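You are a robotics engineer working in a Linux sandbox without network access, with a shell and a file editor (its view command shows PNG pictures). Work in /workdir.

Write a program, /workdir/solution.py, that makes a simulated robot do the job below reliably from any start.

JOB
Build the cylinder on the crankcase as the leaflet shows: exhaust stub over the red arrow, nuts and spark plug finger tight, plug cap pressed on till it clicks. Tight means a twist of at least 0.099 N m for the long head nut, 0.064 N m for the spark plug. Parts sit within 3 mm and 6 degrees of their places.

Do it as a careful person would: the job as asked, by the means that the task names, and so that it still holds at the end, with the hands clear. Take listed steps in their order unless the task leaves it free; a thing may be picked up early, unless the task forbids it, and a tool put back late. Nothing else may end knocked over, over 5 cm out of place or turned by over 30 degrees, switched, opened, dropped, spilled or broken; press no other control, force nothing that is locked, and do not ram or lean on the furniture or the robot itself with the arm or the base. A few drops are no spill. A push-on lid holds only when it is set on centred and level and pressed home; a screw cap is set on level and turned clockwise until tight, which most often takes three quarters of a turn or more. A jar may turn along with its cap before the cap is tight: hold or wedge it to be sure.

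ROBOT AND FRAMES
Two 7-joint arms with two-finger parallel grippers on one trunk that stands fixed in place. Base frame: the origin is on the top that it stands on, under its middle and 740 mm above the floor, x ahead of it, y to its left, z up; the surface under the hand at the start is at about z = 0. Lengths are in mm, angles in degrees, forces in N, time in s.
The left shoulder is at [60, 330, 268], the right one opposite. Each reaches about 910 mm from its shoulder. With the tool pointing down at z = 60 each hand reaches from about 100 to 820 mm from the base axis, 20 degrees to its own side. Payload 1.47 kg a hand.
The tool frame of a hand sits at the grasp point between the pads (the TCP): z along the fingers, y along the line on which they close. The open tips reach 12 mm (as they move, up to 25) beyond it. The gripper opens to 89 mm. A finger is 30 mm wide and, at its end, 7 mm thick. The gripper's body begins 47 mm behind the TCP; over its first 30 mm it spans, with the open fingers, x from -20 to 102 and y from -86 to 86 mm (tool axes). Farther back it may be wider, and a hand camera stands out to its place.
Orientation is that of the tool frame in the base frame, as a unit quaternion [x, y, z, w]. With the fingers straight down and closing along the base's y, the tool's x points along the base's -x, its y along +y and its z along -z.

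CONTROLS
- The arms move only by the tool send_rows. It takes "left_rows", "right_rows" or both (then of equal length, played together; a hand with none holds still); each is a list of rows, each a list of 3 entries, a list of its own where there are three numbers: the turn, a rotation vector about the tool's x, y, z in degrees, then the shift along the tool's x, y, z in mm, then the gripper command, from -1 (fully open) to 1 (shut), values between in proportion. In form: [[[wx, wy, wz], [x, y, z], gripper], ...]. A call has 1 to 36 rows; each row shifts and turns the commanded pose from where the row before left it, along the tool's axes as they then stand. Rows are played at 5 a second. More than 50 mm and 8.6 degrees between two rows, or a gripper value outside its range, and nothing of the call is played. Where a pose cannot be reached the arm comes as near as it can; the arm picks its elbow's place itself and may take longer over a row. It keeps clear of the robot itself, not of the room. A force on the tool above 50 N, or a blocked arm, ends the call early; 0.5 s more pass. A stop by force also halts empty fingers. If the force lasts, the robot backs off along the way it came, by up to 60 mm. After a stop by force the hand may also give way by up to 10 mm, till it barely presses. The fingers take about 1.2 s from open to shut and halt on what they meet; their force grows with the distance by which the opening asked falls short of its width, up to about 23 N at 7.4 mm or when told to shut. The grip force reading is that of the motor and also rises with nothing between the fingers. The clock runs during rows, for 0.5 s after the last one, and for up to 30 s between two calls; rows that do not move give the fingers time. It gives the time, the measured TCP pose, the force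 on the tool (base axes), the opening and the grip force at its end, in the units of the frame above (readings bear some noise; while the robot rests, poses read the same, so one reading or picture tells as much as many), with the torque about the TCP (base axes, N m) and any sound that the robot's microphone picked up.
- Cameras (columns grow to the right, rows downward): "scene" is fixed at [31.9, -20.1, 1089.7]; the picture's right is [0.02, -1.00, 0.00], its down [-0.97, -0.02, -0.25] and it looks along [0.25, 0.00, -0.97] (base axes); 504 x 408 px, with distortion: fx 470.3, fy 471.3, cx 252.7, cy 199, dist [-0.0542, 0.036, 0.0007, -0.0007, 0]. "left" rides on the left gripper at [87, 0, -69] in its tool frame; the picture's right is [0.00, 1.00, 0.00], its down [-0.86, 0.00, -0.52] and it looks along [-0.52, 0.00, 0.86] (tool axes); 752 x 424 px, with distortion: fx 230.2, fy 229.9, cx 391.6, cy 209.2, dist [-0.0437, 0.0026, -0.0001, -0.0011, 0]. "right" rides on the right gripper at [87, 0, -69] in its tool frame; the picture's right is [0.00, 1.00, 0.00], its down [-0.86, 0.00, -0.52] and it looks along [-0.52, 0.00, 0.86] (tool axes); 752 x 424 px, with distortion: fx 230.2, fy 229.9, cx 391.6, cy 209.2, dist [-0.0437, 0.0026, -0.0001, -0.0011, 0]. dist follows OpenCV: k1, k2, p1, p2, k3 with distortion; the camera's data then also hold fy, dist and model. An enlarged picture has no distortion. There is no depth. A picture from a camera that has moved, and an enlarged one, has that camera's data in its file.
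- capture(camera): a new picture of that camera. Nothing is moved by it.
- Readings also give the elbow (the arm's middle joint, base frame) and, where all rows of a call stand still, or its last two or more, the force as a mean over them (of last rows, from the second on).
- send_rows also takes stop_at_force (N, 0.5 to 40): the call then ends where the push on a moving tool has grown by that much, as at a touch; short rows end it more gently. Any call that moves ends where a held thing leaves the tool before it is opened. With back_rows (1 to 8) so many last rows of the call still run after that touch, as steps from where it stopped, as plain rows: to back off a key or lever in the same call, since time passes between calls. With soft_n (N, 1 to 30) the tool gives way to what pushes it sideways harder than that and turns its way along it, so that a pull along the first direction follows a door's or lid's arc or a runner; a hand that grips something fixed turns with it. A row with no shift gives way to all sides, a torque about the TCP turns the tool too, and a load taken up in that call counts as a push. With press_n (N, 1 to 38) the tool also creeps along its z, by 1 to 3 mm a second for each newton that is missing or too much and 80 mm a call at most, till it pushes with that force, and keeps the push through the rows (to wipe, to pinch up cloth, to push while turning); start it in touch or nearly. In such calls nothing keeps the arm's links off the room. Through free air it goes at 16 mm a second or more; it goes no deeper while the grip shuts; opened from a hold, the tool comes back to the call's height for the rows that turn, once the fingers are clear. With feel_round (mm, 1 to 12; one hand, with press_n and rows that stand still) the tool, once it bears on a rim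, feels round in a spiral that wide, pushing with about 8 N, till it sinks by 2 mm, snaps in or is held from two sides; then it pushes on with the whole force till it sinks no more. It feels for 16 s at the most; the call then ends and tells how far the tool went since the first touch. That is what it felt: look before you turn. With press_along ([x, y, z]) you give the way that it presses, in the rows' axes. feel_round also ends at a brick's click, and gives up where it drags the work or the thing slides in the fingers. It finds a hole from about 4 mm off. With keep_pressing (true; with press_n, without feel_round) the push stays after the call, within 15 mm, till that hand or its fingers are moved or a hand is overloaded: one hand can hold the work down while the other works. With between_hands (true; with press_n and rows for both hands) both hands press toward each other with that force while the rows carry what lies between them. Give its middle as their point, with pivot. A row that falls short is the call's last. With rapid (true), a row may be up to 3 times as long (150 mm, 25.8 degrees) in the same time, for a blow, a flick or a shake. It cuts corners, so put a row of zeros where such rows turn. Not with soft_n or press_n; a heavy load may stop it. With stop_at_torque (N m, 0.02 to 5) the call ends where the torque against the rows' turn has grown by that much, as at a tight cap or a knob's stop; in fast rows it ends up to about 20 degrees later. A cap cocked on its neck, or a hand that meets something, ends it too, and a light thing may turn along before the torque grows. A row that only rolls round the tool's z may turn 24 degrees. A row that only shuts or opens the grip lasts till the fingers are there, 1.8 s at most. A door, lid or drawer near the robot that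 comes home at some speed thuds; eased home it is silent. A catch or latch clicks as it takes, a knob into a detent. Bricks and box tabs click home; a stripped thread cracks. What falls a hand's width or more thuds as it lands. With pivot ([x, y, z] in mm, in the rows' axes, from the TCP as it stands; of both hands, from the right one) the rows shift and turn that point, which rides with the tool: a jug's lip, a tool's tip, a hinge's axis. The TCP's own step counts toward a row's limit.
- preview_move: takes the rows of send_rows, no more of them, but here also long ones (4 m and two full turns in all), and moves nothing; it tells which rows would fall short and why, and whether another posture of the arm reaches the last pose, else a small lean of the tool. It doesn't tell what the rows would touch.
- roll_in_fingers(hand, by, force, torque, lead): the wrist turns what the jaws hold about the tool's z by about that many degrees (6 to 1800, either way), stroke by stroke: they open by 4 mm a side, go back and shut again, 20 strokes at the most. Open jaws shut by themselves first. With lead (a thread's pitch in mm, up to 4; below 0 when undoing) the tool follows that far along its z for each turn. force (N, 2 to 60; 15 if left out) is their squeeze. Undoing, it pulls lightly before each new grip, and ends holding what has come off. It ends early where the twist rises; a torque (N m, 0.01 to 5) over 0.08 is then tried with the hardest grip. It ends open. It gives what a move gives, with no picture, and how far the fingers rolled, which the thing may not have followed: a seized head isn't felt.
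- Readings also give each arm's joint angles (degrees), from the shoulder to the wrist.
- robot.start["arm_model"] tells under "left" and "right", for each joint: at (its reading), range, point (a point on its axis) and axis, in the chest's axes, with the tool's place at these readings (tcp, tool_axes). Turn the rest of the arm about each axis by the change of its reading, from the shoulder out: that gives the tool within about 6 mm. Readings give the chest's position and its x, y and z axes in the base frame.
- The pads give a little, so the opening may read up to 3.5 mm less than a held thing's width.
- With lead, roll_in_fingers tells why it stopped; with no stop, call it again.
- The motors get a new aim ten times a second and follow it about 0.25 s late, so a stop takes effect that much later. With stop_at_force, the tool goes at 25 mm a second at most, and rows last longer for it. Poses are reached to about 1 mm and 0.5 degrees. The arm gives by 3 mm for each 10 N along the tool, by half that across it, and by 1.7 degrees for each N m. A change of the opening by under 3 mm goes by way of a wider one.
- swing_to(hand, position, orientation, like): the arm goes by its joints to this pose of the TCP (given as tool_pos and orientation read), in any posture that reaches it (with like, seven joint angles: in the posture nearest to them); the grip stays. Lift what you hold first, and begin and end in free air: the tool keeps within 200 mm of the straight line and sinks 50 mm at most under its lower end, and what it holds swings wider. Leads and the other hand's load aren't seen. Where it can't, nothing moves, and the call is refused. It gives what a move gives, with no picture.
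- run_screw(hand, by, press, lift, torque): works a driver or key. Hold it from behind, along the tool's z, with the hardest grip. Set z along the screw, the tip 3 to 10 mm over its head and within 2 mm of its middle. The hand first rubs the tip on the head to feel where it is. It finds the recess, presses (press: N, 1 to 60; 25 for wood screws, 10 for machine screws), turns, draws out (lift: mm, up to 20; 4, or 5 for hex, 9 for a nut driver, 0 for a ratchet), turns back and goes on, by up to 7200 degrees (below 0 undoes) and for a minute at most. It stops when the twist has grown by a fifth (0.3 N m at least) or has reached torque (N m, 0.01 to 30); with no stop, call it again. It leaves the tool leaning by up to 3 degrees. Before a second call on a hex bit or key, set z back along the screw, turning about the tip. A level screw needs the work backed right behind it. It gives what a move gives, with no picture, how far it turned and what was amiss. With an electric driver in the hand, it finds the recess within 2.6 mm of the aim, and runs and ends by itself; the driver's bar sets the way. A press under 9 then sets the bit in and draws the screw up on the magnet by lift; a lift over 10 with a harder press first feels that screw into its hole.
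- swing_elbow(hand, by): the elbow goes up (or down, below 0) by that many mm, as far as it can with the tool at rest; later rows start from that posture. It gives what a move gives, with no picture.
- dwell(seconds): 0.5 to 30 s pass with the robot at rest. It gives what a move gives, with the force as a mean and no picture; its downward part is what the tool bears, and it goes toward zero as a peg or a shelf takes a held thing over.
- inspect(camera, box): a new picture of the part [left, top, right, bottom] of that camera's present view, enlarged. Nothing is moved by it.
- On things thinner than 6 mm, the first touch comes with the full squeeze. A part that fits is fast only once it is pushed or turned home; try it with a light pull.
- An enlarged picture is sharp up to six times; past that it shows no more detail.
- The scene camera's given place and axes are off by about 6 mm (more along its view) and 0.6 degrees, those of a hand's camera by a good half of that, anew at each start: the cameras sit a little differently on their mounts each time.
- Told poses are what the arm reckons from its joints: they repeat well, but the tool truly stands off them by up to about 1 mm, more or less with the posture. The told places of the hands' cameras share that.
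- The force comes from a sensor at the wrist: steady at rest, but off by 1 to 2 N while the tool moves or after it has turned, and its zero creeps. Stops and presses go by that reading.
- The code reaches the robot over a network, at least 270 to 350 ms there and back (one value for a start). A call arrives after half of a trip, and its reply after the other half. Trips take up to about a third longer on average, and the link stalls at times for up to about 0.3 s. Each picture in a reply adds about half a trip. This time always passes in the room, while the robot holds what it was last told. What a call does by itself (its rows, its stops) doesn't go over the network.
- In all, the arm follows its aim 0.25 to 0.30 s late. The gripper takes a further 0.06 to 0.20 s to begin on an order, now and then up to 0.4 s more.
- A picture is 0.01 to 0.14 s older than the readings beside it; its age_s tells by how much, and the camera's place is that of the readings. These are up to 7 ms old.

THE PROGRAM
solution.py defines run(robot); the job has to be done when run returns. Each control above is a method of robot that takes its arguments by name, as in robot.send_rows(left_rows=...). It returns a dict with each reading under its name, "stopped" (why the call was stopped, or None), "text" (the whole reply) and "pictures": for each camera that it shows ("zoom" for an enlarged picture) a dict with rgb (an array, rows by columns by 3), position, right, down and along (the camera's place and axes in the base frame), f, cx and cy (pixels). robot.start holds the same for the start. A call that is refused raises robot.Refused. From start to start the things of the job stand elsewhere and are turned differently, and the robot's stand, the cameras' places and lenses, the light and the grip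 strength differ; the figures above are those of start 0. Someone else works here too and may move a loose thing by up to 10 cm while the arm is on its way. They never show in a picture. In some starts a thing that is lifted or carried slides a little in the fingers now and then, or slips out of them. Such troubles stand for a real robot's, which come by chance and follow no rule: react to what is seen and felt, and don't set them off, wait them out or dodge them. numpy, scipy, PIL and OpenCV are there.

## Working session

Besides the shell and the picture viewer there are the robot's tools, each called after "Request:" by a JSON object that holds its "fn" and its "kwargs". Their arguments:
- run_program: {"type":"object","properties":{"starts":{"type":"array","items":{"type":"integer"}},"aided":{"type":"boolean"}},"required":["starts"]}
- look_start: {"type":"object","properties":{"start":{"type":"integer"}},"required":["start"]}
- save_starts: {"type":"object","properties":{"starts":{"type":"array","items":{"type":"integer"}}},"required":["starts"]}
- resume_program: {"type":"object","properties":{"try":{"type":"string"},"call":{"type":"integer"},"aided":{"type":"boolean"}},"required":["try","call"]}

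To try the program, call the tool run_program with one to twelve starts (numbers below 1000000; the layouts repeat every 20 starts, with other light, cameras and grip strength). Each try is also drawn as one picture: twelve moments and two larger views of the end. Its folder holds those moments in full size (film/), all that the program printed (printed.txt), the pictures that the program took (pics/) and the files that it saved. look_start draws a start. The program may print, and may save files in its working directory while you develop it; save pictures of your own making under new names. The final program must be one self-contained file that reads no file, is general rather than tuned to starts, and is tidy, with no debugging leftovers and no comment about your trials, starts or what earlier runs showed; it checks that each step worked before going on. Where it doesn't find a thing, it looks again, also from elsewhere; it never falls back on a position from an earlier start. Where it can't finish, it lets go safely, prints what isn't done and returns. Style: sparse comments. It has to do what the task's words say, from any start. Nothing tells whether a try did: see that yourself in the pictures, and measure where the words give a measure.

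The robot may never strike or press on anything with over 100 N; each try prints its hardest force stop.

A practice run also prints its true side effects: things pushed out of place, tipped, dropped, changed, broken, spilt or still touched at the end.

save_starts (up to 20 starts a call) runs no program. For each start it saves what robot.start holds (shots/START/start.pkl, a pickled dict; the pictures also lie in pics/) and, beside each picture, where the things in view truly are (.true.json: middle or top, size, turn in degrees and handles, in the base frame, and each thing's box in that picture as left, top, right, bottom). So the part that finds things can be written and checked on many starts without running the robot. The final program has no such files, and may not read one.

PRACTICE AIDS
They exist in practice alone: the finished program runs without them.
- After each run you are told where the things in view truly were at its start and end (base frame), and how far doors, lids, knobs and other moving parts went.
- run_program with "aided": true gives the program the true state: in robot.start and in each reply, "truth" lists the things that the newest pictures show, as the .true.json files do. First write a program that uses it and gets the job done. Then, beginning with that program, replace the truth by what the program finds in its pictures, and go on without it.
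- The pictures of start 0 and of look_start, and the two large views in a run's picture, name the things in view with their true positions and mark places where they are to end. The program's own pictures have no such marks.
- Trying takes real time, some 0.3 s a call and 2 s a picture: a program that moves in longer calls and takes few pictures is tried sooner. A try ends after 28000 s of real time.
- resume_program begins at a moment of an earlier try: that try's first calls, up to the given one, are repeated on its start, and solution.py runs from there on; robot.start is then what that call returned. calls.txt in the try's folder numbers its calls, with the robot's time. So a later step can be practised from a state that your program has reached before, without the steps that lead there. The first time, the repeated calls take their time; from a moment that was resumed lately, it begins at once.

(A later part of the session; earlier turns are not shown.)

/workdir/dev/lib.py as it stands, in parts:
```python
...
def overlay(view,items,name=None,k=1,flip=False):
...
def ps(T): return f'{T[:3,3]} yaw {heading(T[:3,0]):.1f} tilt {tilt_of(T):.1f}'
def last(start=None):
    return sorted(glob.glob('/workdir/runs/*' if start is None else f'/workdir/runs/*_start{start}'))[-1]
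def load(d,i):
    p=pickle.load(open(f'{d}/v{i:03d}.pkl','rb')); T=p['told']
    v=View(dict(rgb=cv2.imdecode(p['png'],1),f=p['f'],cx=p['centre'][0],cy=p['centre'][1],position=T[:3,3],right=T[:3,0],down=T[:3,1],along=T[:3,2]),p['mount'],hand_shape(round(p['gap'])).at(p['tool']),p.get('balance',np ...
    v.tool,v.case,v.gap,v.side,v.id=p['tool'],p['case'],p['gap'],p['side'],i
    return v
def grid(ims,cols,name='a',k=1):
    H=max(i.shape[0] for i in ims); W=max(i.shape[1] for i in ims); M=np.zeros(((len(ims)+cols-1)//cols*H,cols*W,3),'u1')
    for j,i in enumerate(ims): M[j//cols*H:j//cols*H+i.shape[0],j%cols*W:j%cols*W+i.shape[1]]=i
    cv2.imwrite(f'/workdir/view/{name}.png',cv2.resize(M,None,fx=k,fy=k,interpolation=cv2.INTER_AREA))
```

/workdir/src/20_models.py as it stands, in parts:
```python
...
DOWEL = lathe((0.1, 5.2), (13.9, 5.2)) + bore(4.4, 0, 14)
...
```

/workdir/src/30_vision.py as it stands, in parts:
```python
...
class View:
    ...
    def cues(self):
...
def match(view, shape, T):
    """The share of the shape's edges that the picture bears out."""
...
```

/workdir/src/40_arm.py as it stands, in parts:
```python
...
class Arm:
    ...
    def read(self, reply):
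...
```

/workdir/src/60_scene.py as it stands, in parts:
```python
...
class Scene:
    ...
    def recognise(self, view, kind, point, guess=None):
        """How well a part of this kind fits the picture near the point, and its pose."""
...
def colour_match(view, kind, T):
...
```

```bash
cd /workdir && cat dev/debug.py dev/lib.py dev/build.py dev/only_survey.py dev/t6.py dev/truth.py; python3 dev/truth.py | head -60
```

```text
# ---- development only ----
import pickle, sys, traceback, time as _time
_OUT=open('out.txt','w'); _N=[0]; _T=[0.0]; _V=[0]; _TRUTH=[None]; _T0=_time.time()
np.set_printoptions(precision=1,suppress=True,linewidth=200)
def ps(T): return f'{T[:3,3]} y{heading(T[:3,0]):.0f} t{tilt_of(T):.1f}'+(f' az{heading(T[:3,2]):.0f}' if 15<tilt_of(T)<170 else '')
def _s(x):
    if isinstance(x,np.ndarray) and x.shape==(4,4): return ps(x)
    if isinstance(x,(float,np.floating)): return round(float(x),2)
    return x
def log(*a):
    print(f'[{_N[0]} {_T[0]:.0f}s]',*map(_s,a),file=_OUT); _OUT.flush()
class Spy:
    def __init__(s,r): s.r=r; s.start=r.start; s.Refused=r.Refused
    def __getattr__(s,n):
        if n.startswith('__'): raise AttributeError(n)
        def f(**k):
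            _N[0]+=1
            try: r=getattr(s.r,n)(**k)
            except s.Refused as e:
                log('  REFUSED',n,e); raise
            _T[0]=r.get('time',_T[0]); _TRUTH[0]=r.get('truth',_TRUTH[0])
            ex=[l.split('; the commanded')[0].replace('the force on the tool changed by as much as was asked','touch') for l in r['text'].split('\n') if not l.startswith(('left_','right_','chest','time')) and 'joints allow' not in l and 'of its own' not in l and 'every row is in reach' not in l]
            side=k.get('hand') or ('left' if 'left_rows' in k else 'right')
            if ex or r['stopped']: log('  >',n,{a:b for a,b in k.items() if 'rows' not in a and n=='send_rows'},ex,*[r.get(side+x) for x in('_tool_pos','_wrist_force','_finger_gap')])
            return r
        return f
_picture=Arm.picture
def _pic(self,*a):
    v=_picture(self,*a); _V[0]+=1; v.id=_V[0]; v.truth=_TRUTH[0]
    pickle.dump(dict(png=cv2.imencode('.png',v.rgb.astype('u1'))[1],f=v.f,centre=v.centre,told=v.told,mount=self.mount,tool=self.tool,gap=self.gap,case=self.case,side=self.side,call=_N[0],balance=self.balance,truth=_TRUTH[0],held=self.held,wide=not a,by=[f.name for f in traceback.extract_stack()][-6:-1]),open(f'v{v.id:03d}.pkl','wb'))
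    return v
Arm.picture=_pic
def _wrap(owner,name,after=None,before=None):
    old=owner[name] if isinstance(owner,dict) else getattr(owner,name)
    def f(*a,**k):
        if before: before(*a,**k)
        t=_time.process_time(); r=old(*a,**k); t=_time.process_time()-t
        if after: after(r,t,*a,**k)
        return r
    if isinstance(owner,dict): owner[name]=f
    else: setattr(owner,name,f)
_NAMES={'head':'cylinder head','plug cap':'plug cap','spark plug':'spark'}
def _tr(kind,T):
    if not _TRUTH[0] or T is None: return ''
    c=apply(T,kind.middle+(-8*X if kind is barrel else 0)); ts=[t for t in _TRUTH[0] if _NAMES.get(kind.name,kind.name) in t['name']]
    if not ts: return 'TRUE none'
    t=min(ts,key=lambda t:norm(t['centre']-c)); return f"TRUE d{t['centre']-c} y{wrap(t['yaw']+90):.0f} t{t['tilt']}"
_M=[]
_wrap(globals(),'match',lambda r,t,v,s,T:_M.append((r,T)))
_wrap(Scene,'recognise',lambda r,t,s,v,k,p,g=None:log(' rec',k.name,f'v{v.id}',p,r[0],r[1],_tr(k,r[1]),f'{t:.1f}s'))
_wrap(Job,'gauge_camera',lambda r,t,j,a,c:log('cal',a.side,a.mount,a.case))
_wrap(globals(),'calibrate',lambda r,t,*a:log('calibrate miss',r[2]))
_wrap(globals(),'find_leaflet',lambda r,t,*a:log('leaflet',r))
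_wrap(Job,'find_crankcase',lambda r,t,*a:log('crankcase',r,_M[-1][0],f'{t:.1f}s'))
_wrap(Scene,'scan',lambda r,t,s,w,l:log('scan',f'v{w.id}','missing',[(k.name,s.missing(k)) for k in STEPS if s.missing(k)],f'{t:.1f}s'))
_wrap(globals(),'plan_grasp',lambda r,t,*a:log(' plan',r.arm.side,r.grip.use,r.cost,r.way[-1],'open',r.grip.opening,'->',r.goal@r.grip.hand,f'{t:.1f}s'))
_wrap(globals(),'route',lambda r,t,*a:t>1 and log('  route',len(r),f'{t:.1f}s'))
_H=[None]
def _gb(j,a): _H[0]=a.held; _M.clear()
_wrap(Job,'gauge_hold',lambda r,t,j,a:log(' hold',f'v{_V[0]}',np.array([m[0]*100 for m in _M]).round(),apply(a.held,a.load.kind.middle)-apply(_H[0],a.load.kind.middle),turn_of(a.held@inv(_H[0])),a.gap,_tr(a.load.kind,a.tool@a.held),f'{t:.1f}s'),_gb)
_wrap(Job,'lower',lambda r,t,j,a,g:log(' lowered',inv(a.case)@a.tool@a.held,a.joints))
_wrap(Job,'grasp',lambda r,t,j,p,pl:log(' grasped',pl.arm.gap,(pl.arm.held-inv(pl.grip.hand))[:3,3],pl.arm.joints))
_wrap(Job,'put_down',lambda r,t,j,a,g:log(' put down',g,a.joints))
_wrap(Job,'seen_at',lambda r,t,j,a,k,g:log(' check',f'v{_V[0]}',r,best_of(_M)[0],inv(g)@best_of(_M)[1],_tr(k,g)),lambda *a:_M.clear())
_wrap(Job,'recover',None,lambda j:log('RECOVER',repr(sys.exc_info()[1])))
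def _save(j):
    rs=j.robot; j.robot=None
    for a in j.arms: a.robot=None
    st=dict(arms=[{k:v for k,v in a.__dict__.items() if k not in('reply','lens','load')}|dict(lens={k:v for k,v in a.lens.items() if k!='rgb'}) for a in j.arms],active=j.active and j.active.side,case=j.scene.case,leaflet=j.scene.leaflet.solids,done=[k.name for k in j.scene.done],parts=[(p.kind.name,p.pose) for p in j.scene.parts],n=_N[0],v=_V[0])
    j.robot=rs
    for a in j.arms: a.robot=rs
    pickle.dump(st,open(f'state{_N[0]}.pkl','wb'))
_wrap(Job,'step',None,lambda j,k,s:(log('==',k.name,f'real {_time.time()-_T0:.0f}'),_save(j)))
_run=run
def run(robot):
    try: _run(Spy(robot))
    except BaseException: log(traceback.format_exc()); raise
    finally: log('end',f'real {_time.time()-_T0:.0f}')
import glob, pickle, sys, json, time
for f in sorted(glob.glob('/workdir/src/*.py')): exec(compile(open(f).read(),f,'exec'))
np.set_printoptions(precision=2,suppress=True,linewidth=170)
def overlay(view,items,name=None,k=1,flip=False):
    im=cv2.resize(view.rgb.astype('u1')[:,:,::-1],None,fx=k,fy=k,interpolation=cv2.INTER_CUBIC).copy()
    for shape,T in items:
        pts,px,al,ac,_=view.outline(shape,T)
        if len(px)==0: continue
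        off,fo=view.edge_offsets(px,al,ac,4)
        for p,o,f in zip(px,off,fo):
            cv2.circle(im,tuple(int(v) for v in ((p+.5)*k-.5)*16),12,(0,255,0) if f and abs(o)<1.3 else (255,0,255),-1,cv2.LINE_AA,4)
    if flip: im=im[::-1,::-1]
    if name: cv2.imwrite(f'/workdir/view/{name}.png',im)
    return im
def ps(T): return f'{T[:3,3]} yaw {heading(T[:3,0]):.1f} tilt {tilt_of(T):.1f}'
def last(start=None):
    return sorted(glob.glob('/workdir/runs/*' if start is None else f'/workdir/runs/*_start{start}'))[-1]
def load(d,i):
    p=pickle.load(open(f'{d}/v{i:03d}.pkl','rb')); T=p['told']
    v=View(dict(rgb=cv2.imdecode(p['png'],1),f=p['f'],cx=p['centre'][0],cy=p['centre'][1],position=T[:3,3],right=T[:3,0],down=T[:3,1],along=T[:3,2]),p['mount'],hand_shape(round(p['gap'])).at(p['tool']),p.get('balance',np.ones(3)))
    v.tool,v.case,v.gap,v.side,v.id=p['tool'],p['case'],p['gap'],p['side'],i
    return v
def grid(ims,cols,name='a',k=1):
    H=max(i.shape[0] for i in ims); W=max(i.shape[1] for i in ims); M=np.zeros(((len(ims)+cols-1)//cols*H,cols*W,3),'u1')
    for j,i in enumerate(ims): M[j//cols*H:j//cols*H+i.shape[0],j%cols*W:j%cols*W+i.shape[1]]=i
    cv2.imwrite(f'/workdir/view/{name}.png',cv2.resize(M,None,fx=k,fy=k,interpolation=cv2.INTER_AREA))
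import sys,glob
# usage: build.py [extra files...]   (no extra = final build)
s=''.join(open(f).read() for f in sorted(glob.glob('/workdir/src/*.py')))
for f in sys.argv[1:]: s+='\n'+open('/workdir/dev/'+f+'.py').read()
compile(s,'solution.py','exec')
open('/workdir/solution.py','w').write(s)
print(len(s.split('\n')),'lines')
def _build(self):
    self.search=lambda *a:None
    old=Scene.scan
    def scan(s,wide,look):
        zs=[]
        old(s,wide,lambda p,r:(zs.append(look(p,r)),zs[-1])[1])
        for t in wide.truth:
            c=np.array(t.get('centre',[0,0,0]))
            if any(w in t['name'] for w in('dowel','nut','plug','washer','gasket','barrel','cylinder head')) and abs(c[1]-wide.eye[1])<300 and not any(v.holds(v.project(c),(max(t['size'])/2+8)*v.scale(c)) for v in zs):
                zs.append(look(c,max(t['size'])*.7+25))
    Scene.scan=scan
    self.survey(); _save(self); self.active=None
Job.build=_build
exec(open('/workdir/dev/lib.py').read())
MO=pickle.load(open('dev/mounts.pkl','rb')); ims=[]
for s in (7,9,16,17):
    L=pickle.load(open(f'runs/006_start{s}/log.pkl','rb')); sc=Scene(pose(L['C']))
    vs=[View(L['survey_'+a],MO[s,a],hand_shape(89).at(hand_down([380,y,340],0)),white_balance(L['survey_'+a]['rgb'].astype('f4'))) for a,y in(('left',220),('right',-220))]
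    t=time.time(); lf=find_leaflet(vs[:1],sc.case); lf2=find_leaflet(vs,sc.case); print(s,ps(lf),ps(lf2),time.time()-t,[(x['centre'],x['yaw']) for x in L['truth'] if 'leaf' in x['name']])
    sc.leaflet=LEAFLET.at(lf2).plain()
    for v in vs:
        t=time.time(); sc.scan(v,lambda p,r:v); print(time.time()-t)
    print([(k.name,sc.missing(k)) for k in STEPS if sc.missing(k)])
    ims+=[overlay(v,[(p.kind.shape,p.pose) for p in sc.parts]+[(LEAFLET,lf2),(BOARD+HOLDERS,sc.case)],flip=True) for v in vs]
grid(ims,2)
import json
def truth(s):
    out={}
    for c in ('scene','left','right'):
        for t in json.load(open(f'/workdir/shots/{s}/pics/000_{c}.true.json'))['things']:
            out[(t['name'],tuple(t.get('centre',t.get('top'))))]=t
    return sorted(out.values(),key=lambda t:t['name'])
if __name__=='__main__':
  for s in range(20):
    print('---',s)
    last=None
    line=''
    for t in truth(s):
        n=t['name'].split()[-1] if 'gasket' not in t['name'] else t['name'].split()[0]
        if n!=last: line+=' | '+n
        last=n
        line+=' (%d,%d,%d y%d t%d)'%(*t['centre'],t['yaw'],t['tilt'])
    print(line)
--- 0
 | barrel (359,160,43 y-90 t0) | copper (360,295,18 y-90 t0) | head (233,173,22 y122 t0) | leaflet (570,-61,133 y-91 t0) | green (233,295,18 y-90 t0) | washer (210,-140,18 y-90 t0) (210,-195,18 y-90 t0) (210,-250,18 y-90 t0) (210,-305,18 y-90 t0) | dowel (363,17,17 y-82 t0) | nut (142,-271,7 y82 t90) (307,-322,20 y155 t0) (457,-356,7 y87 t90) (413,-17,20 y122 t0) | cap (332,-173,38 y31 t0) | plug (138,-126,32 y120 t0)
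--- 1
 | barrel (441,55,43 y90 t0) | copper (410,245,18 y-90 t0) | head (201,124,21 y117 t9) | green (283,245,18 y-90 t0) | washer (260,-190,18 y-90 t0) (260,-245,18 y-90 t0) (260,-300,18 y-90 t0) (260,-355,18 y-90 t0) | dowel (261,-423,17 y-162 t0) (346,-235,17 y-34 t0) | nut (290,-255,20 y167 t0) (437,-243,20 y123 t0) (302,-165,20 y-81 t0) (222,-204,20 y113 t0) | cap (453,-131,38 y7 t0) | plug (501,-301,32 y160 t0)
--- 2
 | barrel (409,160,43 y-90 t0) | copper (410,295,18 y-90 t0) | head (237,174,22 y131 t0) | green (283,295,18 y-90 t0) | washer (260,-140,18 y-90 t0) (260,-195,18 y-90 t0) (260,-250,18 y-90 t0) (260,-305,18 y-90 t0) | dowel (224,-338,17 y-136 t0) (273,-103,17 y-151 t0) | nut (356,-187,20 y125 t0) (473,-233,20 y65 t0) (177,-336,10 y8 t0) (163,-154,10 y-73 t0) | cap (241,-382,38 y-178 t0) | plug (413,-88,42 y57 t0)
--- 3
 | barrel (409,260,43 y-90 t0) | copper (410,395,18 y-90 t0) | head (201,249,21 y-115 t10) | green (283,395,18 y-90 t0) | washer (260,-40,18 y-90 t0) (260,-95,18 y-90 t0) (260,-150,18 y-90 t0) (260,-205,18 y-90 t0) | dowel (359,-11,17 y50 t0) (299,-144,17 y-46 t0) | nut (338,-269,20 y-109 t0) (180,164,10 y56 t0) (470,67,20 y-131 t0) (402,-319,7 y76 t90) | cap (290,-263,38 y-79 t0) | plug (213,-66,42 y-105 t0)
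--- 4
 | barrel (409,276,43 y47 t0) | copper (410,395,18 y-90 t0) | head (248,275,22 y-100 t0) | green (283,395,18 y-90 t0) | washer (260,-40,18 y-90 t0) (260,-95,18 y-90 t0) (260,-150,18 y-90 t0) (260,-205,18 y-90 t0) | dowel (351,-136,17 y-59 t0) (172,-22,7 y-8 t0) | nut (437,132,20 y-112 t0) (382,-33,20 y76 t0) (381,-192,20 y28 t0) (432,-17,20 y104 t0) | cap (424,-273,38 y-168 t0) | plug (419,-98,42 y-147 t0)
--- 5
 | barrel (351,176,43 y103 t0) | copper (360,295,18 y-90 t0) | head (204,182,22 y71 t0) | green (233,295,18 y-90 t0) | washer (210,-140,18 y-90 t0) (210,-195,18 y-90 t0) (210,-250,18 y-90 t0) (210,-305,18 y-90 t0) | dowel (408,-34,17 y9 t0) (144,-163,7 y-71 t0) | nut (274,-248,20 y-114 t0) (229,-399,20 y123 t0) (304,-200,20 y174 t0) (342,12,20 y-179 t0) | cap (425,-295,38 y-11 t0) | plug (117,-199,32 y99 t0)
--- 6
 | barrel (433,58,43 y-178 t0) | copper (410,345,18 y-90 t0) | head (203,192,21 y-61 t10) | green (283,345,18 y-90 t0) | washer (260,-90,18 y-90 t0) (260,-145,18 y-90 t0) (260,-200,18 y-90 t0) (260,-255,18 y-90 t0) | dowel (164,-206,7 y-4 t0) (179,30,7 y-66 t0) | nut (223,-221,20 y166 t0) (392,-311,20 y84 t0) (334,-264,20 y-177 t0) (435,-274,20 y-110 t0) | cap (464,-165,38 y-61 t0) | plug (451,-83,42 y-67 t0)
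--- 7
 | barrel (409,210,43 y-90 t0) | copper (410,345,18 y-90 t0) | head (251,217,22 y177 t0) | green (283,345,18 y-90 t0) | washer (260,-90,18 y-90 t0) (260,-145,18 y-90 t0) (260,-200,18 y-90 t0) (260,-255,18 y-90 t0) | dowel (378,-153,17 y55 t0) (172,-140,7 y-74 t0) | nut (297,-187,20 y141 t0) (353,-241,20 y90 t0) (412,26,20 y95 t0) (262,-374,7 y-5 t90) | cap (457,-321,38 y6 t0) | plug (150,-109,9 y-1 t99)
--- 8
 | barrel (359,160,43 y-90 t0) | copper (360,295,18 y-90 t0) | head (199,182,22 y69 t0) | green (233,295,18 y-90 t0) | washer (210,-140,18 y-90 t0) (210,-195,18 y-90 t0) (210,-250,18 y-90 t0) (210,-305,18 y-90 t0) | dowel (130,-126,7 y-21 t0) (444,59,7 y-173 t0) | nut (124,7,10 y168 t0) (273,-415,10 y-22 t0) (330,-182,20 y92 t0) (428,-46,20 y48 t0) | cap (305,-117,38 y-178 t0) | plug (381,16,42 y50 t0)
--- 9
 | barrel (437,187,43 y-76 t0) | copper (410,345,18 y-90 t0) | stand (300,40,93 y-90 t0) | head (275,210,22 y-90 t0) | green (283,345,18 y-90 t0) | washer (260,-90,18 y-90 t0) (260,-145,18 y-90 t0) (260,-200,18 y-90 t0) (260,-255,18 y-90 t0) | dowel (162,-61,7 y28 t0) | nut (421,-332,20 y100 t0) (504,-168,7 y-91 t90) (179,-248,10 y-99 t0) (501,-110,7 y-86 t90) | cap (287,-381,10 y-3 t90) | plug (302,-305,42 y-23 t0)
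--- 10
 | barrel (403,190,43 y21 t0) | copper (410,345,18 y-90 t0) | head (273,180,22 y91 t0) | green (283,345,18 y-90 t0) | washer (260,-90,18 y-90 t0) (260,-145,18 y-90 t0) (260,-200,18 y-90 t0) (260,-255,18 y-90 t0) | dowel (196,-101,7 y-35 t0) (470,-130,17 y1 t0) | nut (338,-287,20 y164 t0) (403,-131,20 y167 t0) (438,-227,20 y92 t0) (187,-248,10 y126 t0) | cap (200,-287,28 y45 t0) | plug (428,45,42 y-128 t0)
--- 11
 | barrel (442,191,43 y-12 t0) | copper (410,345,18 y-90 t0) | head (196,221,20 y164 t9) | green (283,345,18 y-90 t0) | washer (260,-90,18 y-90 t0) (260,-145,18 y-90 t0) (260,-200,18 y-90 t0) (260,-255,18 y-90 t0) | dowel (322,-92,17 y162 t0) (292,-292,17 y8 t0) | nut (242,138,20 y-38 t0) (442,53,20 y-49 t0) (489,-295,10 y-62 t0) (198,-146,7 y-46 t90) | cap (222,-218,38 y-160 t0) | plug (223,-279,42 y-40 t0)
--- 12
 | barrel (359,160,43 y-90 t0) | copper (360,295,18 y-90 t0) | head (122,131,18 y-66 t6) | green (233,295,18 y-90 t0) | washer (210,-140,18 y-90 t0) (210,-195,18 y-90 t0) (210,-250,18 y-90 t0) (210,-305,18 y-90 t0) | dowel (418,-28,17 y158 t0) (386,-93,17 y17 t0) | nut (178,-113,20 y7 t0) (129,-121,10 y105 t0) (371,-180,20 y-144 t0) (177,-150,20 y95 t0) | cap (239,-357,38 y-171 t0) | plug (442,-294,32 y149 t0)
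--- 13
 | barrel (362,206,43 y-1 t0) | copper (410,345,18 y-90 t0) | head (205,228,21 y-102 t11) | green (283,345,18 y-90 t0) | washer (260,-90,18 y-90 t0) (260,-145,18 y-90 t0) (260,-200,18 y-90 t0) (260,-255,18 y-90 t0) | dowel (413,-367,7 y56 t0) (491,-269,7 y-39 t0) | nut (421,87,20 y-61 t0) (433,-194,20 y41 t0) (465,-54,20 y134 t0) (365,-281,20 y-70 t0) | cap (182,-307,10 y92 t90) | plug (411,46,42 y36 t0)
--- 14
 | barrel (447,5,43 y-174 t0) | copper (410,295,18 y-90 t0) | head (346,145,22 y137 t0) | green (283,295,18 y-90 t0) | washer (260,-140,18 y-90 t0) (260,-195,18 y-90 t0) (260,-250,18 y-90 t0) (260,-305,18 y-90 t0) | dowel (461,-200,17 y80 t0) (417,-238,17 y-55 t0) | nut (448,-111,20 y-108 t0) (352,-347,20 y-163 t0) (226,-225,20 y-17 t0) (193,-150,10 y76 t0) | cap (164,-75,28 y-154 t0) | plug (200,-266,32 y-91 t0)
--- 15
 | barrel (422,200,43 y139 t0) | copper (410,345,18 y-90 t0) | head (218,214,22 y63 t0) | green (283,345,18 y-90 t0) | washer (260,-90,18 y-90 t0) (260,-145,18 y-90 t0) (260,-200,18 y-90 t0) (260,-255,18 y-90 t0) | dowel (166,-240,7 y-110 t0) (415,-357,7 y-102 t0) | nut (163,58,10 y165 t0) (448,90,20 y110 t0) (334,-267,20 y46 t0) (466,-184,20 y-60 t0) | cap (342,-339,38 y-31 t0) | plug (357,-135,42 y164 t0)
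--- 16
 | barrel (279,140,43 y10 t0) | copper (360,295,18 y-90 t0) | head (123,155,18 y-19 t7) | green (233,295,18 y-90 t0) | washer (210,-140,18 y-90 t0) (210,-195,18 y-90 t0) (210,-250,18 y-90 t0) (210,-305,18 y-90 t0) | dowel (112,-264,7 y-139 t0) (171,-334,17 y-108 t0) | nut (413,-344,20 y-100 t0) (261,-358,20 y162 t0) (411,-174,20 y110 t0) (258,-191,20 y89 t0) | cap (456,-21,21 y155 t65) | plug (388,-111,42 y-83 t0)
--- 17
 | barrel (409,210,43 y-90 t0) | copper (410,345,18 y-90 t0) | head (172,201,17 y-88 t7) | green (283,345,18 y-90 t0) | washer (260,-90,18 y-90 t0) (260,-145,18 y-90 t0) (260,-200,18 y-90 t0) (260,-255,18 y-90 t0) | dowel (356,-301,17 y-68 t0) (204,-119,7 y-100 t0) | nut (196,-301,10 y-105 t0) (451,103,20 y112 t0) (342,-331,20 y0 t0) (177,-63,10 y-122 t0) | cap (223,-82,38 y151 t0) | plug (513,-167,16 y149 t71)
--- 18
 | barrel (409,210,43 y-90 t0) | copper (410,345,18 y-90 t0) | head (202,205,21 y-52 t9) | green (283,345,18 y-90 t0) | washer (260,-90,18 y-90 t0) (260,-145,18 y-90 t0) (260,-200,18 y-90 t0) (260,-255,18 y-90 t0) | dowel (450,68,17 y117 t0) (177,51,7 y126 t0) | nut (419,-34,20 y-8 t0) (172,-189,10 y-147 t0) (314,-111,20 y146 t0) (424,-232,20 y158 t0) | cap (447,12,38 y80 t0) | plug (441,-171,42 y-155 t0)
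--- 19
 | barrel (409,110,43 y-90 t0) | copper (410,245,18 y-90 t0) | head (205,111,21 y108 t11) | green (283,245,18 y-90 t0) | washer (260,-190,18 y-90 t0) (260,-245,18 y-90 t0) (260,-300,18 y-90 t0) (260,-355,18 y-90 t0) | dowel (452,-36,17 y-155 t0) (349,-199,17 y10 t0) | nut (491,24,10 y45 t0) (190,-390,7 y-80 t90) (425,-228,20 y104 t0) (421,-305,20 y28 t0) | cap (212,-422,38 y-51 t0) | plug (354,-167,42 y-168 t0)
```

```bash
cd /workdir && cat runs/012_start36/out.txt | cut -c1-200; ls runs/012_start36 | head -80 | tr '\n' ' '
```

```text
[4 8s] crankcase [253.9   1.2   0. ] y-0 t0.0 0.64 2.0s
[10 27s] calibrate miss 0.44
[10 27s] cal left [3.9 1.2 4.9] y0 t0.5 [250.1  -8.3   0. ] y-0 t0.0
[12 30s] leaflet [468.7  31.7   0. ] y1 t0.0
[13 30s]  rec base gasket v6 [232.  300.   10.7] 1.0 [233.3 297.8  17. ] y-0 t0.0 TRUE d[-0.3 -2.8  0.5] y0 t0 0.4s
[14 30s]  rec head gasket v7 [358.  298.   10.7] 0.99 [360.1 297.1  17. ] y-0 t0.0 TRUE d[-0.1 -2.1  0.5] y0 t0 0.5s
[15 30s]  rec barrel v8 [270.  144.   56.2] 0.74 [278.1 150.9  10. ] y100 t0.0 TRUE d[-0.5 -3.   0. ] y100 t0 0.5s
[16 30s]  rec head v9 [134.  152.   26.8] 0.79 [123.7 158.5   5.3] y71 t6.3 TRUE d[ 0.7 -3.5  0.8] y71 t7 1.0s
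[17 30s]  rec plug cap v10 [452.   -4.   48.9] 0.63 [429.  -19.7   6.2] y89 t65.8 az-1 TRUE d[ 1.6 -0.9  3.4] y-115 t65 0.9s
[18 30s]  rec washer v11 [ 88.  -30.   11.1] 0.0 None  0.1s
[19 30s]  rec spark plug v12 [ 388.  -100.    54.8] 0.63 [ 386.3 -107.4   10. ] y8 t0.0 TRUE d[ 1.7 -3.6 -0. ] y7 t0 1.6s
[19 30s]  rec dowel v10 [460.   -2.   19.8] 0.72 [455.8 -11.9   5.4] y92 t91.2 az2 TRUE d[-350.8 -252.3    1.7] y-49 t0 0.2s
[20 30s]  rec dowel v13 [432.  478.   19.8] 0.04 [435.1 494.2  -0. ] y0 t0.0 TRUE d[-323.1 -758.2    0. ] y-49 t0 0.2s
[20 30s]  rec dowel v13 [390.  474.   19.8] 0.09 [376.5 480.4   5.4] y89 t89.9 az-1 TRUE d[-271.5 -744.3    1.6] y-49 t0 0.2s
[20 30s]  rec dowel v13 [402.  474.   19.8] 0.08 [391.4 480.3   5.4] y89 t90.1 az-1 TRUE d[-286.4 -744.2    1.6] y-49 t0 0.1s
[20 30s]  rec dowel v13 [418.  474.   19.8] 0.07 [402.6 480.2   5.4] y90 t89.9 az-0 TRUE d[-297.6 -744.1    1.6] y-49 t0 0.1s
[20 30s] scan v5 missing [('dowel', 1), ('washer', 4), ('nut', 4)] 6.6s
[30 64s] calibrate miss 0.43
[30 64s] cal right [-0.9 -2.3 -2. ] y-0 t0.3 [250.3 -10.9   0. ] y0 t0.0
[32 67s] leaflet [468.8  28.7   0. ] y2 t0.0
[33 67s]  rec nut v19 [ 416. -344.   24.] 0.76 [ 414.5 -344.    10. ] y-8 t0.0 TRUE d[-1.5  0.   0. ] y-10 t0 0.2s
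[34 67s]  rec nut v20 [ 258. -192.   24.] 0.76 [ 258.9 -192.5   10. ] y-4 t0.0 TRUE d[-0.9  1.5  0. ] y178 t0 0.2s
[35 67s]  rec nut v21 [ 410. -174.   24.] 0.55 [ 411.2 -174.6   10. ] y22 t0.0 TRUE d[-0.2  0.6  0. ] y-160 t0 0.3s
[36 67s]  rec nut v22 [ 264. -358.   24.] 0.73 [ 262.9 -358.9   10. ] y13 t0.0 TRUE d[-1.9  0.9  0. ] y-108 t0 0.2s
[36 67s]  rec washer v20 [ 206.  -136.    11.1] 1.0 [ 210.5 -141.9   17. ] y0 t0.0 TRUE d[-0.5  1.9  0.2] y0 t0 0.0s
[36 67s]  rec washer v20 [ 206.  -192.    11.1] 1.0 [ 210.9 -196.8   17. ] y0 t0.0 TRUE d[-0.9  1.8  0.2] y0 t0 0.0s
[36 67s]  rec washer v20 [ 206.  -248.    11.1] 1.0 [ 211.3 -251.7   17. ] y0 t0.0 TRUE d[-1.3  1.7  0.2] y0 t0 0.1s
[36 67s]  rec washer v20 [ 206.  -304.    11.1] 1.0 [ 211.7 -306.6   17. ] y-0 t0.0 TRUE d[-1.7  1.6  0.2] y0 t0 0.0s
[37 67s]  rec dowel v23 [ 128.  -264.    19.8] 0.83 [ 114.  -266.2   -0. ] y-0 t0.0 TRUE d[-2.   2.2  0. ] y-49 t0 0.1s
[37 67s] scan v18 missing [] 1.3s
[39 67s] end real 99
calls.txt film film.png out.txt pics printed.txt solution.py state39.pkl v001.pkl v002.pkl v003.pkl v004.pkl v005.pkl v006.pkl v007.pkl v008.pkl v009.pkl v010.pkl v011.pkl v012.pkl v013.pkl v014.pkl v015.pkl v016.pkl v017.pkl v018.pkl v019.pkl v020.pkl v021.pkl v022.pkl v023.pkl v024.pkl v025.pkl 
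```

```bash
cd /workdir && cat > dev/t7.py <<'E'
exec(open('/workdir/dev/lib.py').read())
d=last(36)
grid([load(d,i).rgb.astype('u1')[:,:,::-1] for i in (5,8,10,18)],2)
E
python3 dev/t7.py
```

```text
(no output)
```

View /workdir/view/a.png

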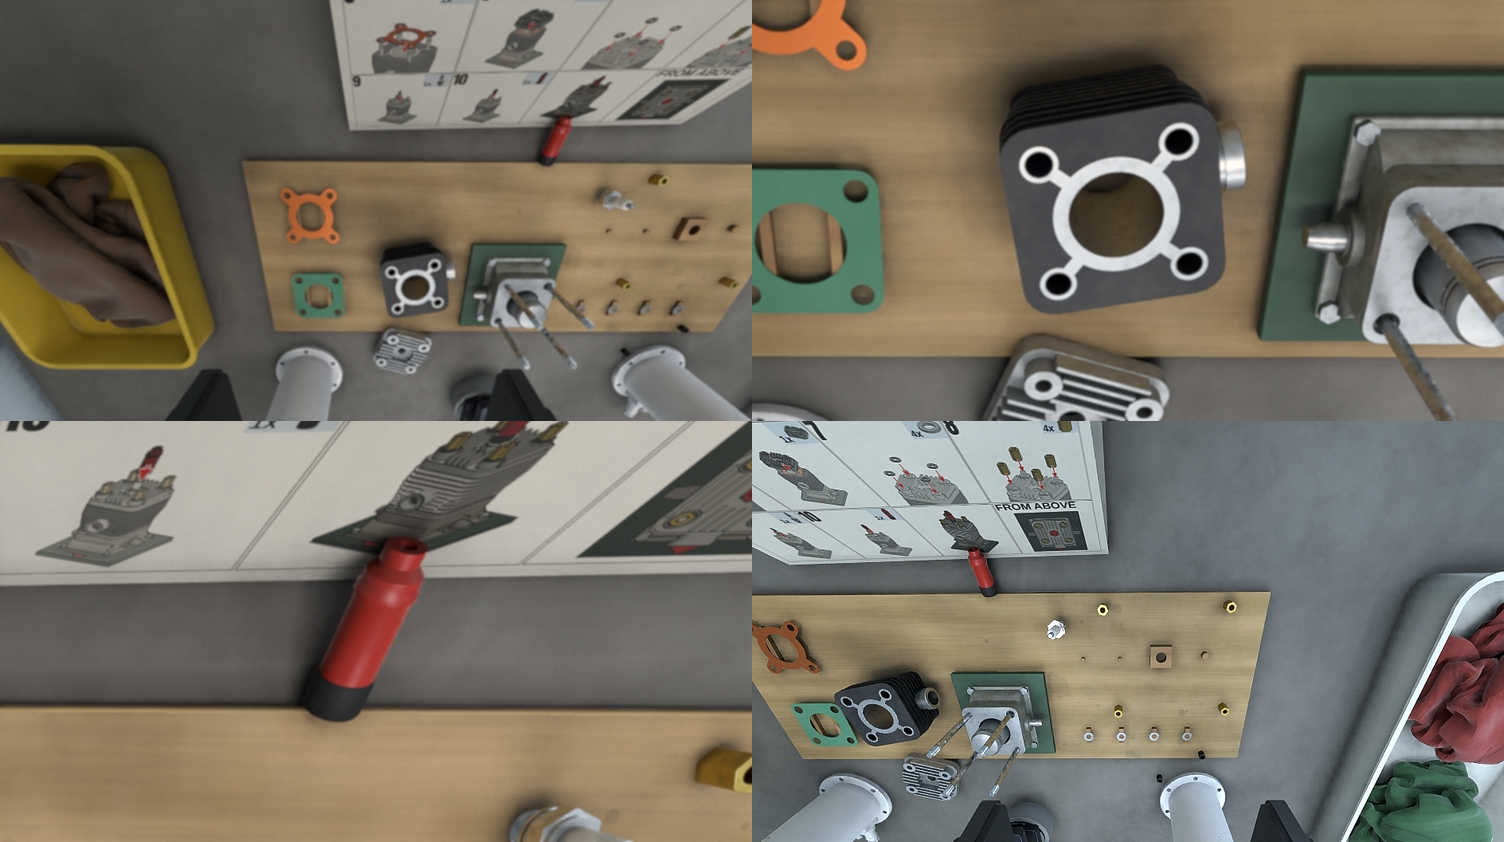

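```bash
cd /workdir && cat > dev/t7.py <<'E'
exec(open('/workdir/dev/lib.py').read())
d=last(36)
v=load(d,10); sc=Scene(v.case)
s,T=sc.recognise(v,dowel,np.array([460,-2,19.8])); print(s,ps(T),match(v,DOWEL,T),colour_match(v,dowel,T))
a=overlay(v,[(DOWEL,T)])
v=load(d,23)
s,T=sc.recognise(v,dowel,np.array([128,-264,19.8])); print(s,ps(T),match(v,DOWEL,T),colour_match(v,dowel,T))
b=overlay(v,[(DOWEL,T)])
grid([a,b,cv2.cvtColor(np.uint8(255*load(d,10).cues['dark']),8),cv2.cvtColor(np.uint8(255*v.cues['dark']),8)],2,k=.8)
E
python3 dev/t7.py
```

```text
0.7169811320754716 [455.79 -11.91   5.42] yaw 91.9 tilt 91.2 0.7169811320754716 1.0
0.8301886792452831 [ 113.98 -266.18   -0.  ] yaw -0.0 tilt 0.0 0.8301886792452831 1.0
```

View /workdir/view/a.png

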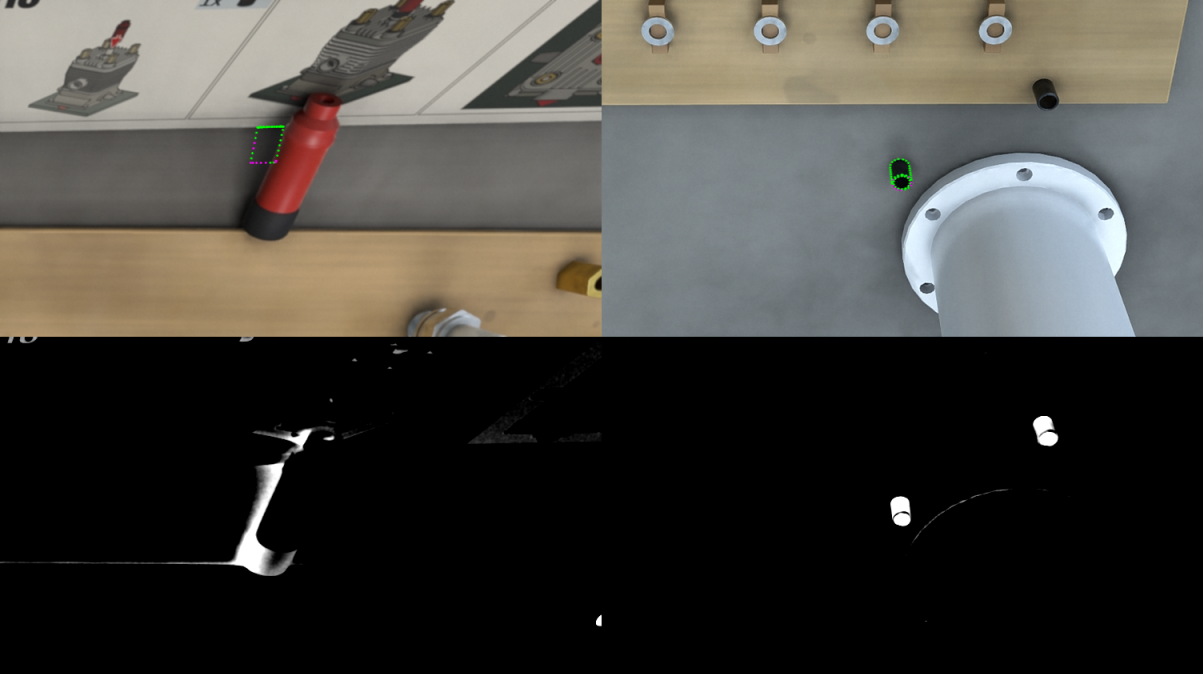

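```bash
cd /workdir; cut -c1-110 runs/012_start36/calls.txt | grep -v inspect; python3 - <<'E'
import pickle
p=pickle.load(open('/workdir/runs/012_start36/v018.pkl','rb'))
for t in p['truth']: print({k:v for k,v in t.items() if k in('name','centre','size','yaw','tilt')})
print(p['truth'][3])
E
```

```text
1 3.2 s swing_to
2 7.4 s swing_to
3 8.5 s send_rows
5 16.8 s send_rows
7 21.8 s send_rows
9 26.7 s send_rows
11 30.3 s send_rows
21 43.6 s swing_to
22 46.1 s swing_to
23 47.2 s send_rows
25 53.6 s send_rows
27 58.5 s send_rows
29 63.5 s send_rows
31 66.8 s send_rows
{'name': 'green base gasket', 'centre': [233.0, 295.0, 18.0], 'size': [80.0, 80.0, 1.0], 'yaw': -90.0, 'tilt': 0}
{'name': 'black cylinder barrel', 'centre': [279.0, 140.0, 43.0], 'size': [90.0, 106.0, 66.0], 'yaw': 10.0, 'tilt': 0}
{'name': 'copper head gasket', 'centre': [360.0, 295.0, 18.0], 'size': [76.0, 76.0, 1.0], 'yaw': -90.0, 'tilt': 0}
{'name': 'cylinder head', 'centre': [123.0, 155.0, 18.0], 'size': [88.0, 88.0, 24.0], 'yaw': -19.0, 'tilt': 7}
{'name': 'hollow dowel', 'centre': [112.0, -264.0, 7.0], 'size': [11.0, 11.0, 14.0], 'yaw': -139.0, 'tilt': 0}
{'name': 'hollow dowel', 'centre': [171.0, -334.0, 17.0], 'size': [11.0, 11.0, 14.0], 'yaw': -108.0, 'tilt': 0}
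{'name': 'head washer', 'centre': [210.0, -140.0, 18.0], 'size': [16.0, 16.0, 2.0], 'yaw': -90.0, 'tilt': 0}
{'name': 'head washer', 'centre': [210.0, -195.0, 18.0], 'size': [16.0, 16.0, 2.0], 'yaw': -90.0, 'tilt': 0}
{'name': 'head washer', 'centre': [210.0, -250.0, 18.0], 'size': [16.0, 16.0, 2.0], 'yaw': -90.0, 'tilt': 0}
{'name': 'head washer', 'centre': [210.0, -305.0, 18.0], 'size': [16.0, 16.0, 2.0], 'yaw': -90.0, 'tilt': 0}
{'name': 'long head nut', 'centre': [413.0, -344.0, 20.0], 'size': [13.0, 15.0, 20.0], 'yaw': -100.0, 'tilt': 0}
{'name': 'long head nut', 'centre': [261.0, -358.0, 20.0], 'size': [13.0, 15.0, 20.0], 'yaw': 162.0, 'tilt': 0}
{'name': 'long head nut', 'centre': [411.0, -174.0, 20.0], 'size': [13.0, 15.0, 20.0], 'yaw': 110.0, 'tilt': 0}
{'name': 'long head nut', 'centre': [258.0, -191.0, 20.0], 'size': [13.0, 15.0, 20.0], 'yaw': 88.0, 'tilt': 0}
{'name': 'spark plug', 'centre': [388.0, -111.0, 42.0], 'size': [21.0, 24.0, 64.0], 'yaw': -83.0, 'tilt': 0}
{'name': 'red plug cap', 'centre': [456.0, -21.0, 21.0], 'size': [20.0, 20.0, 56.0], 'yaw': 155.0, 'tilt': 65}
{'name': 'cylinder head', 'centre': [123.0, 155.0, 18.0], 'size': [88.0, 88.0, 24.0], 'yaw': -19.0, 'tilt': 7, 'foot_top_z': [0.0, 36.0]}
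```

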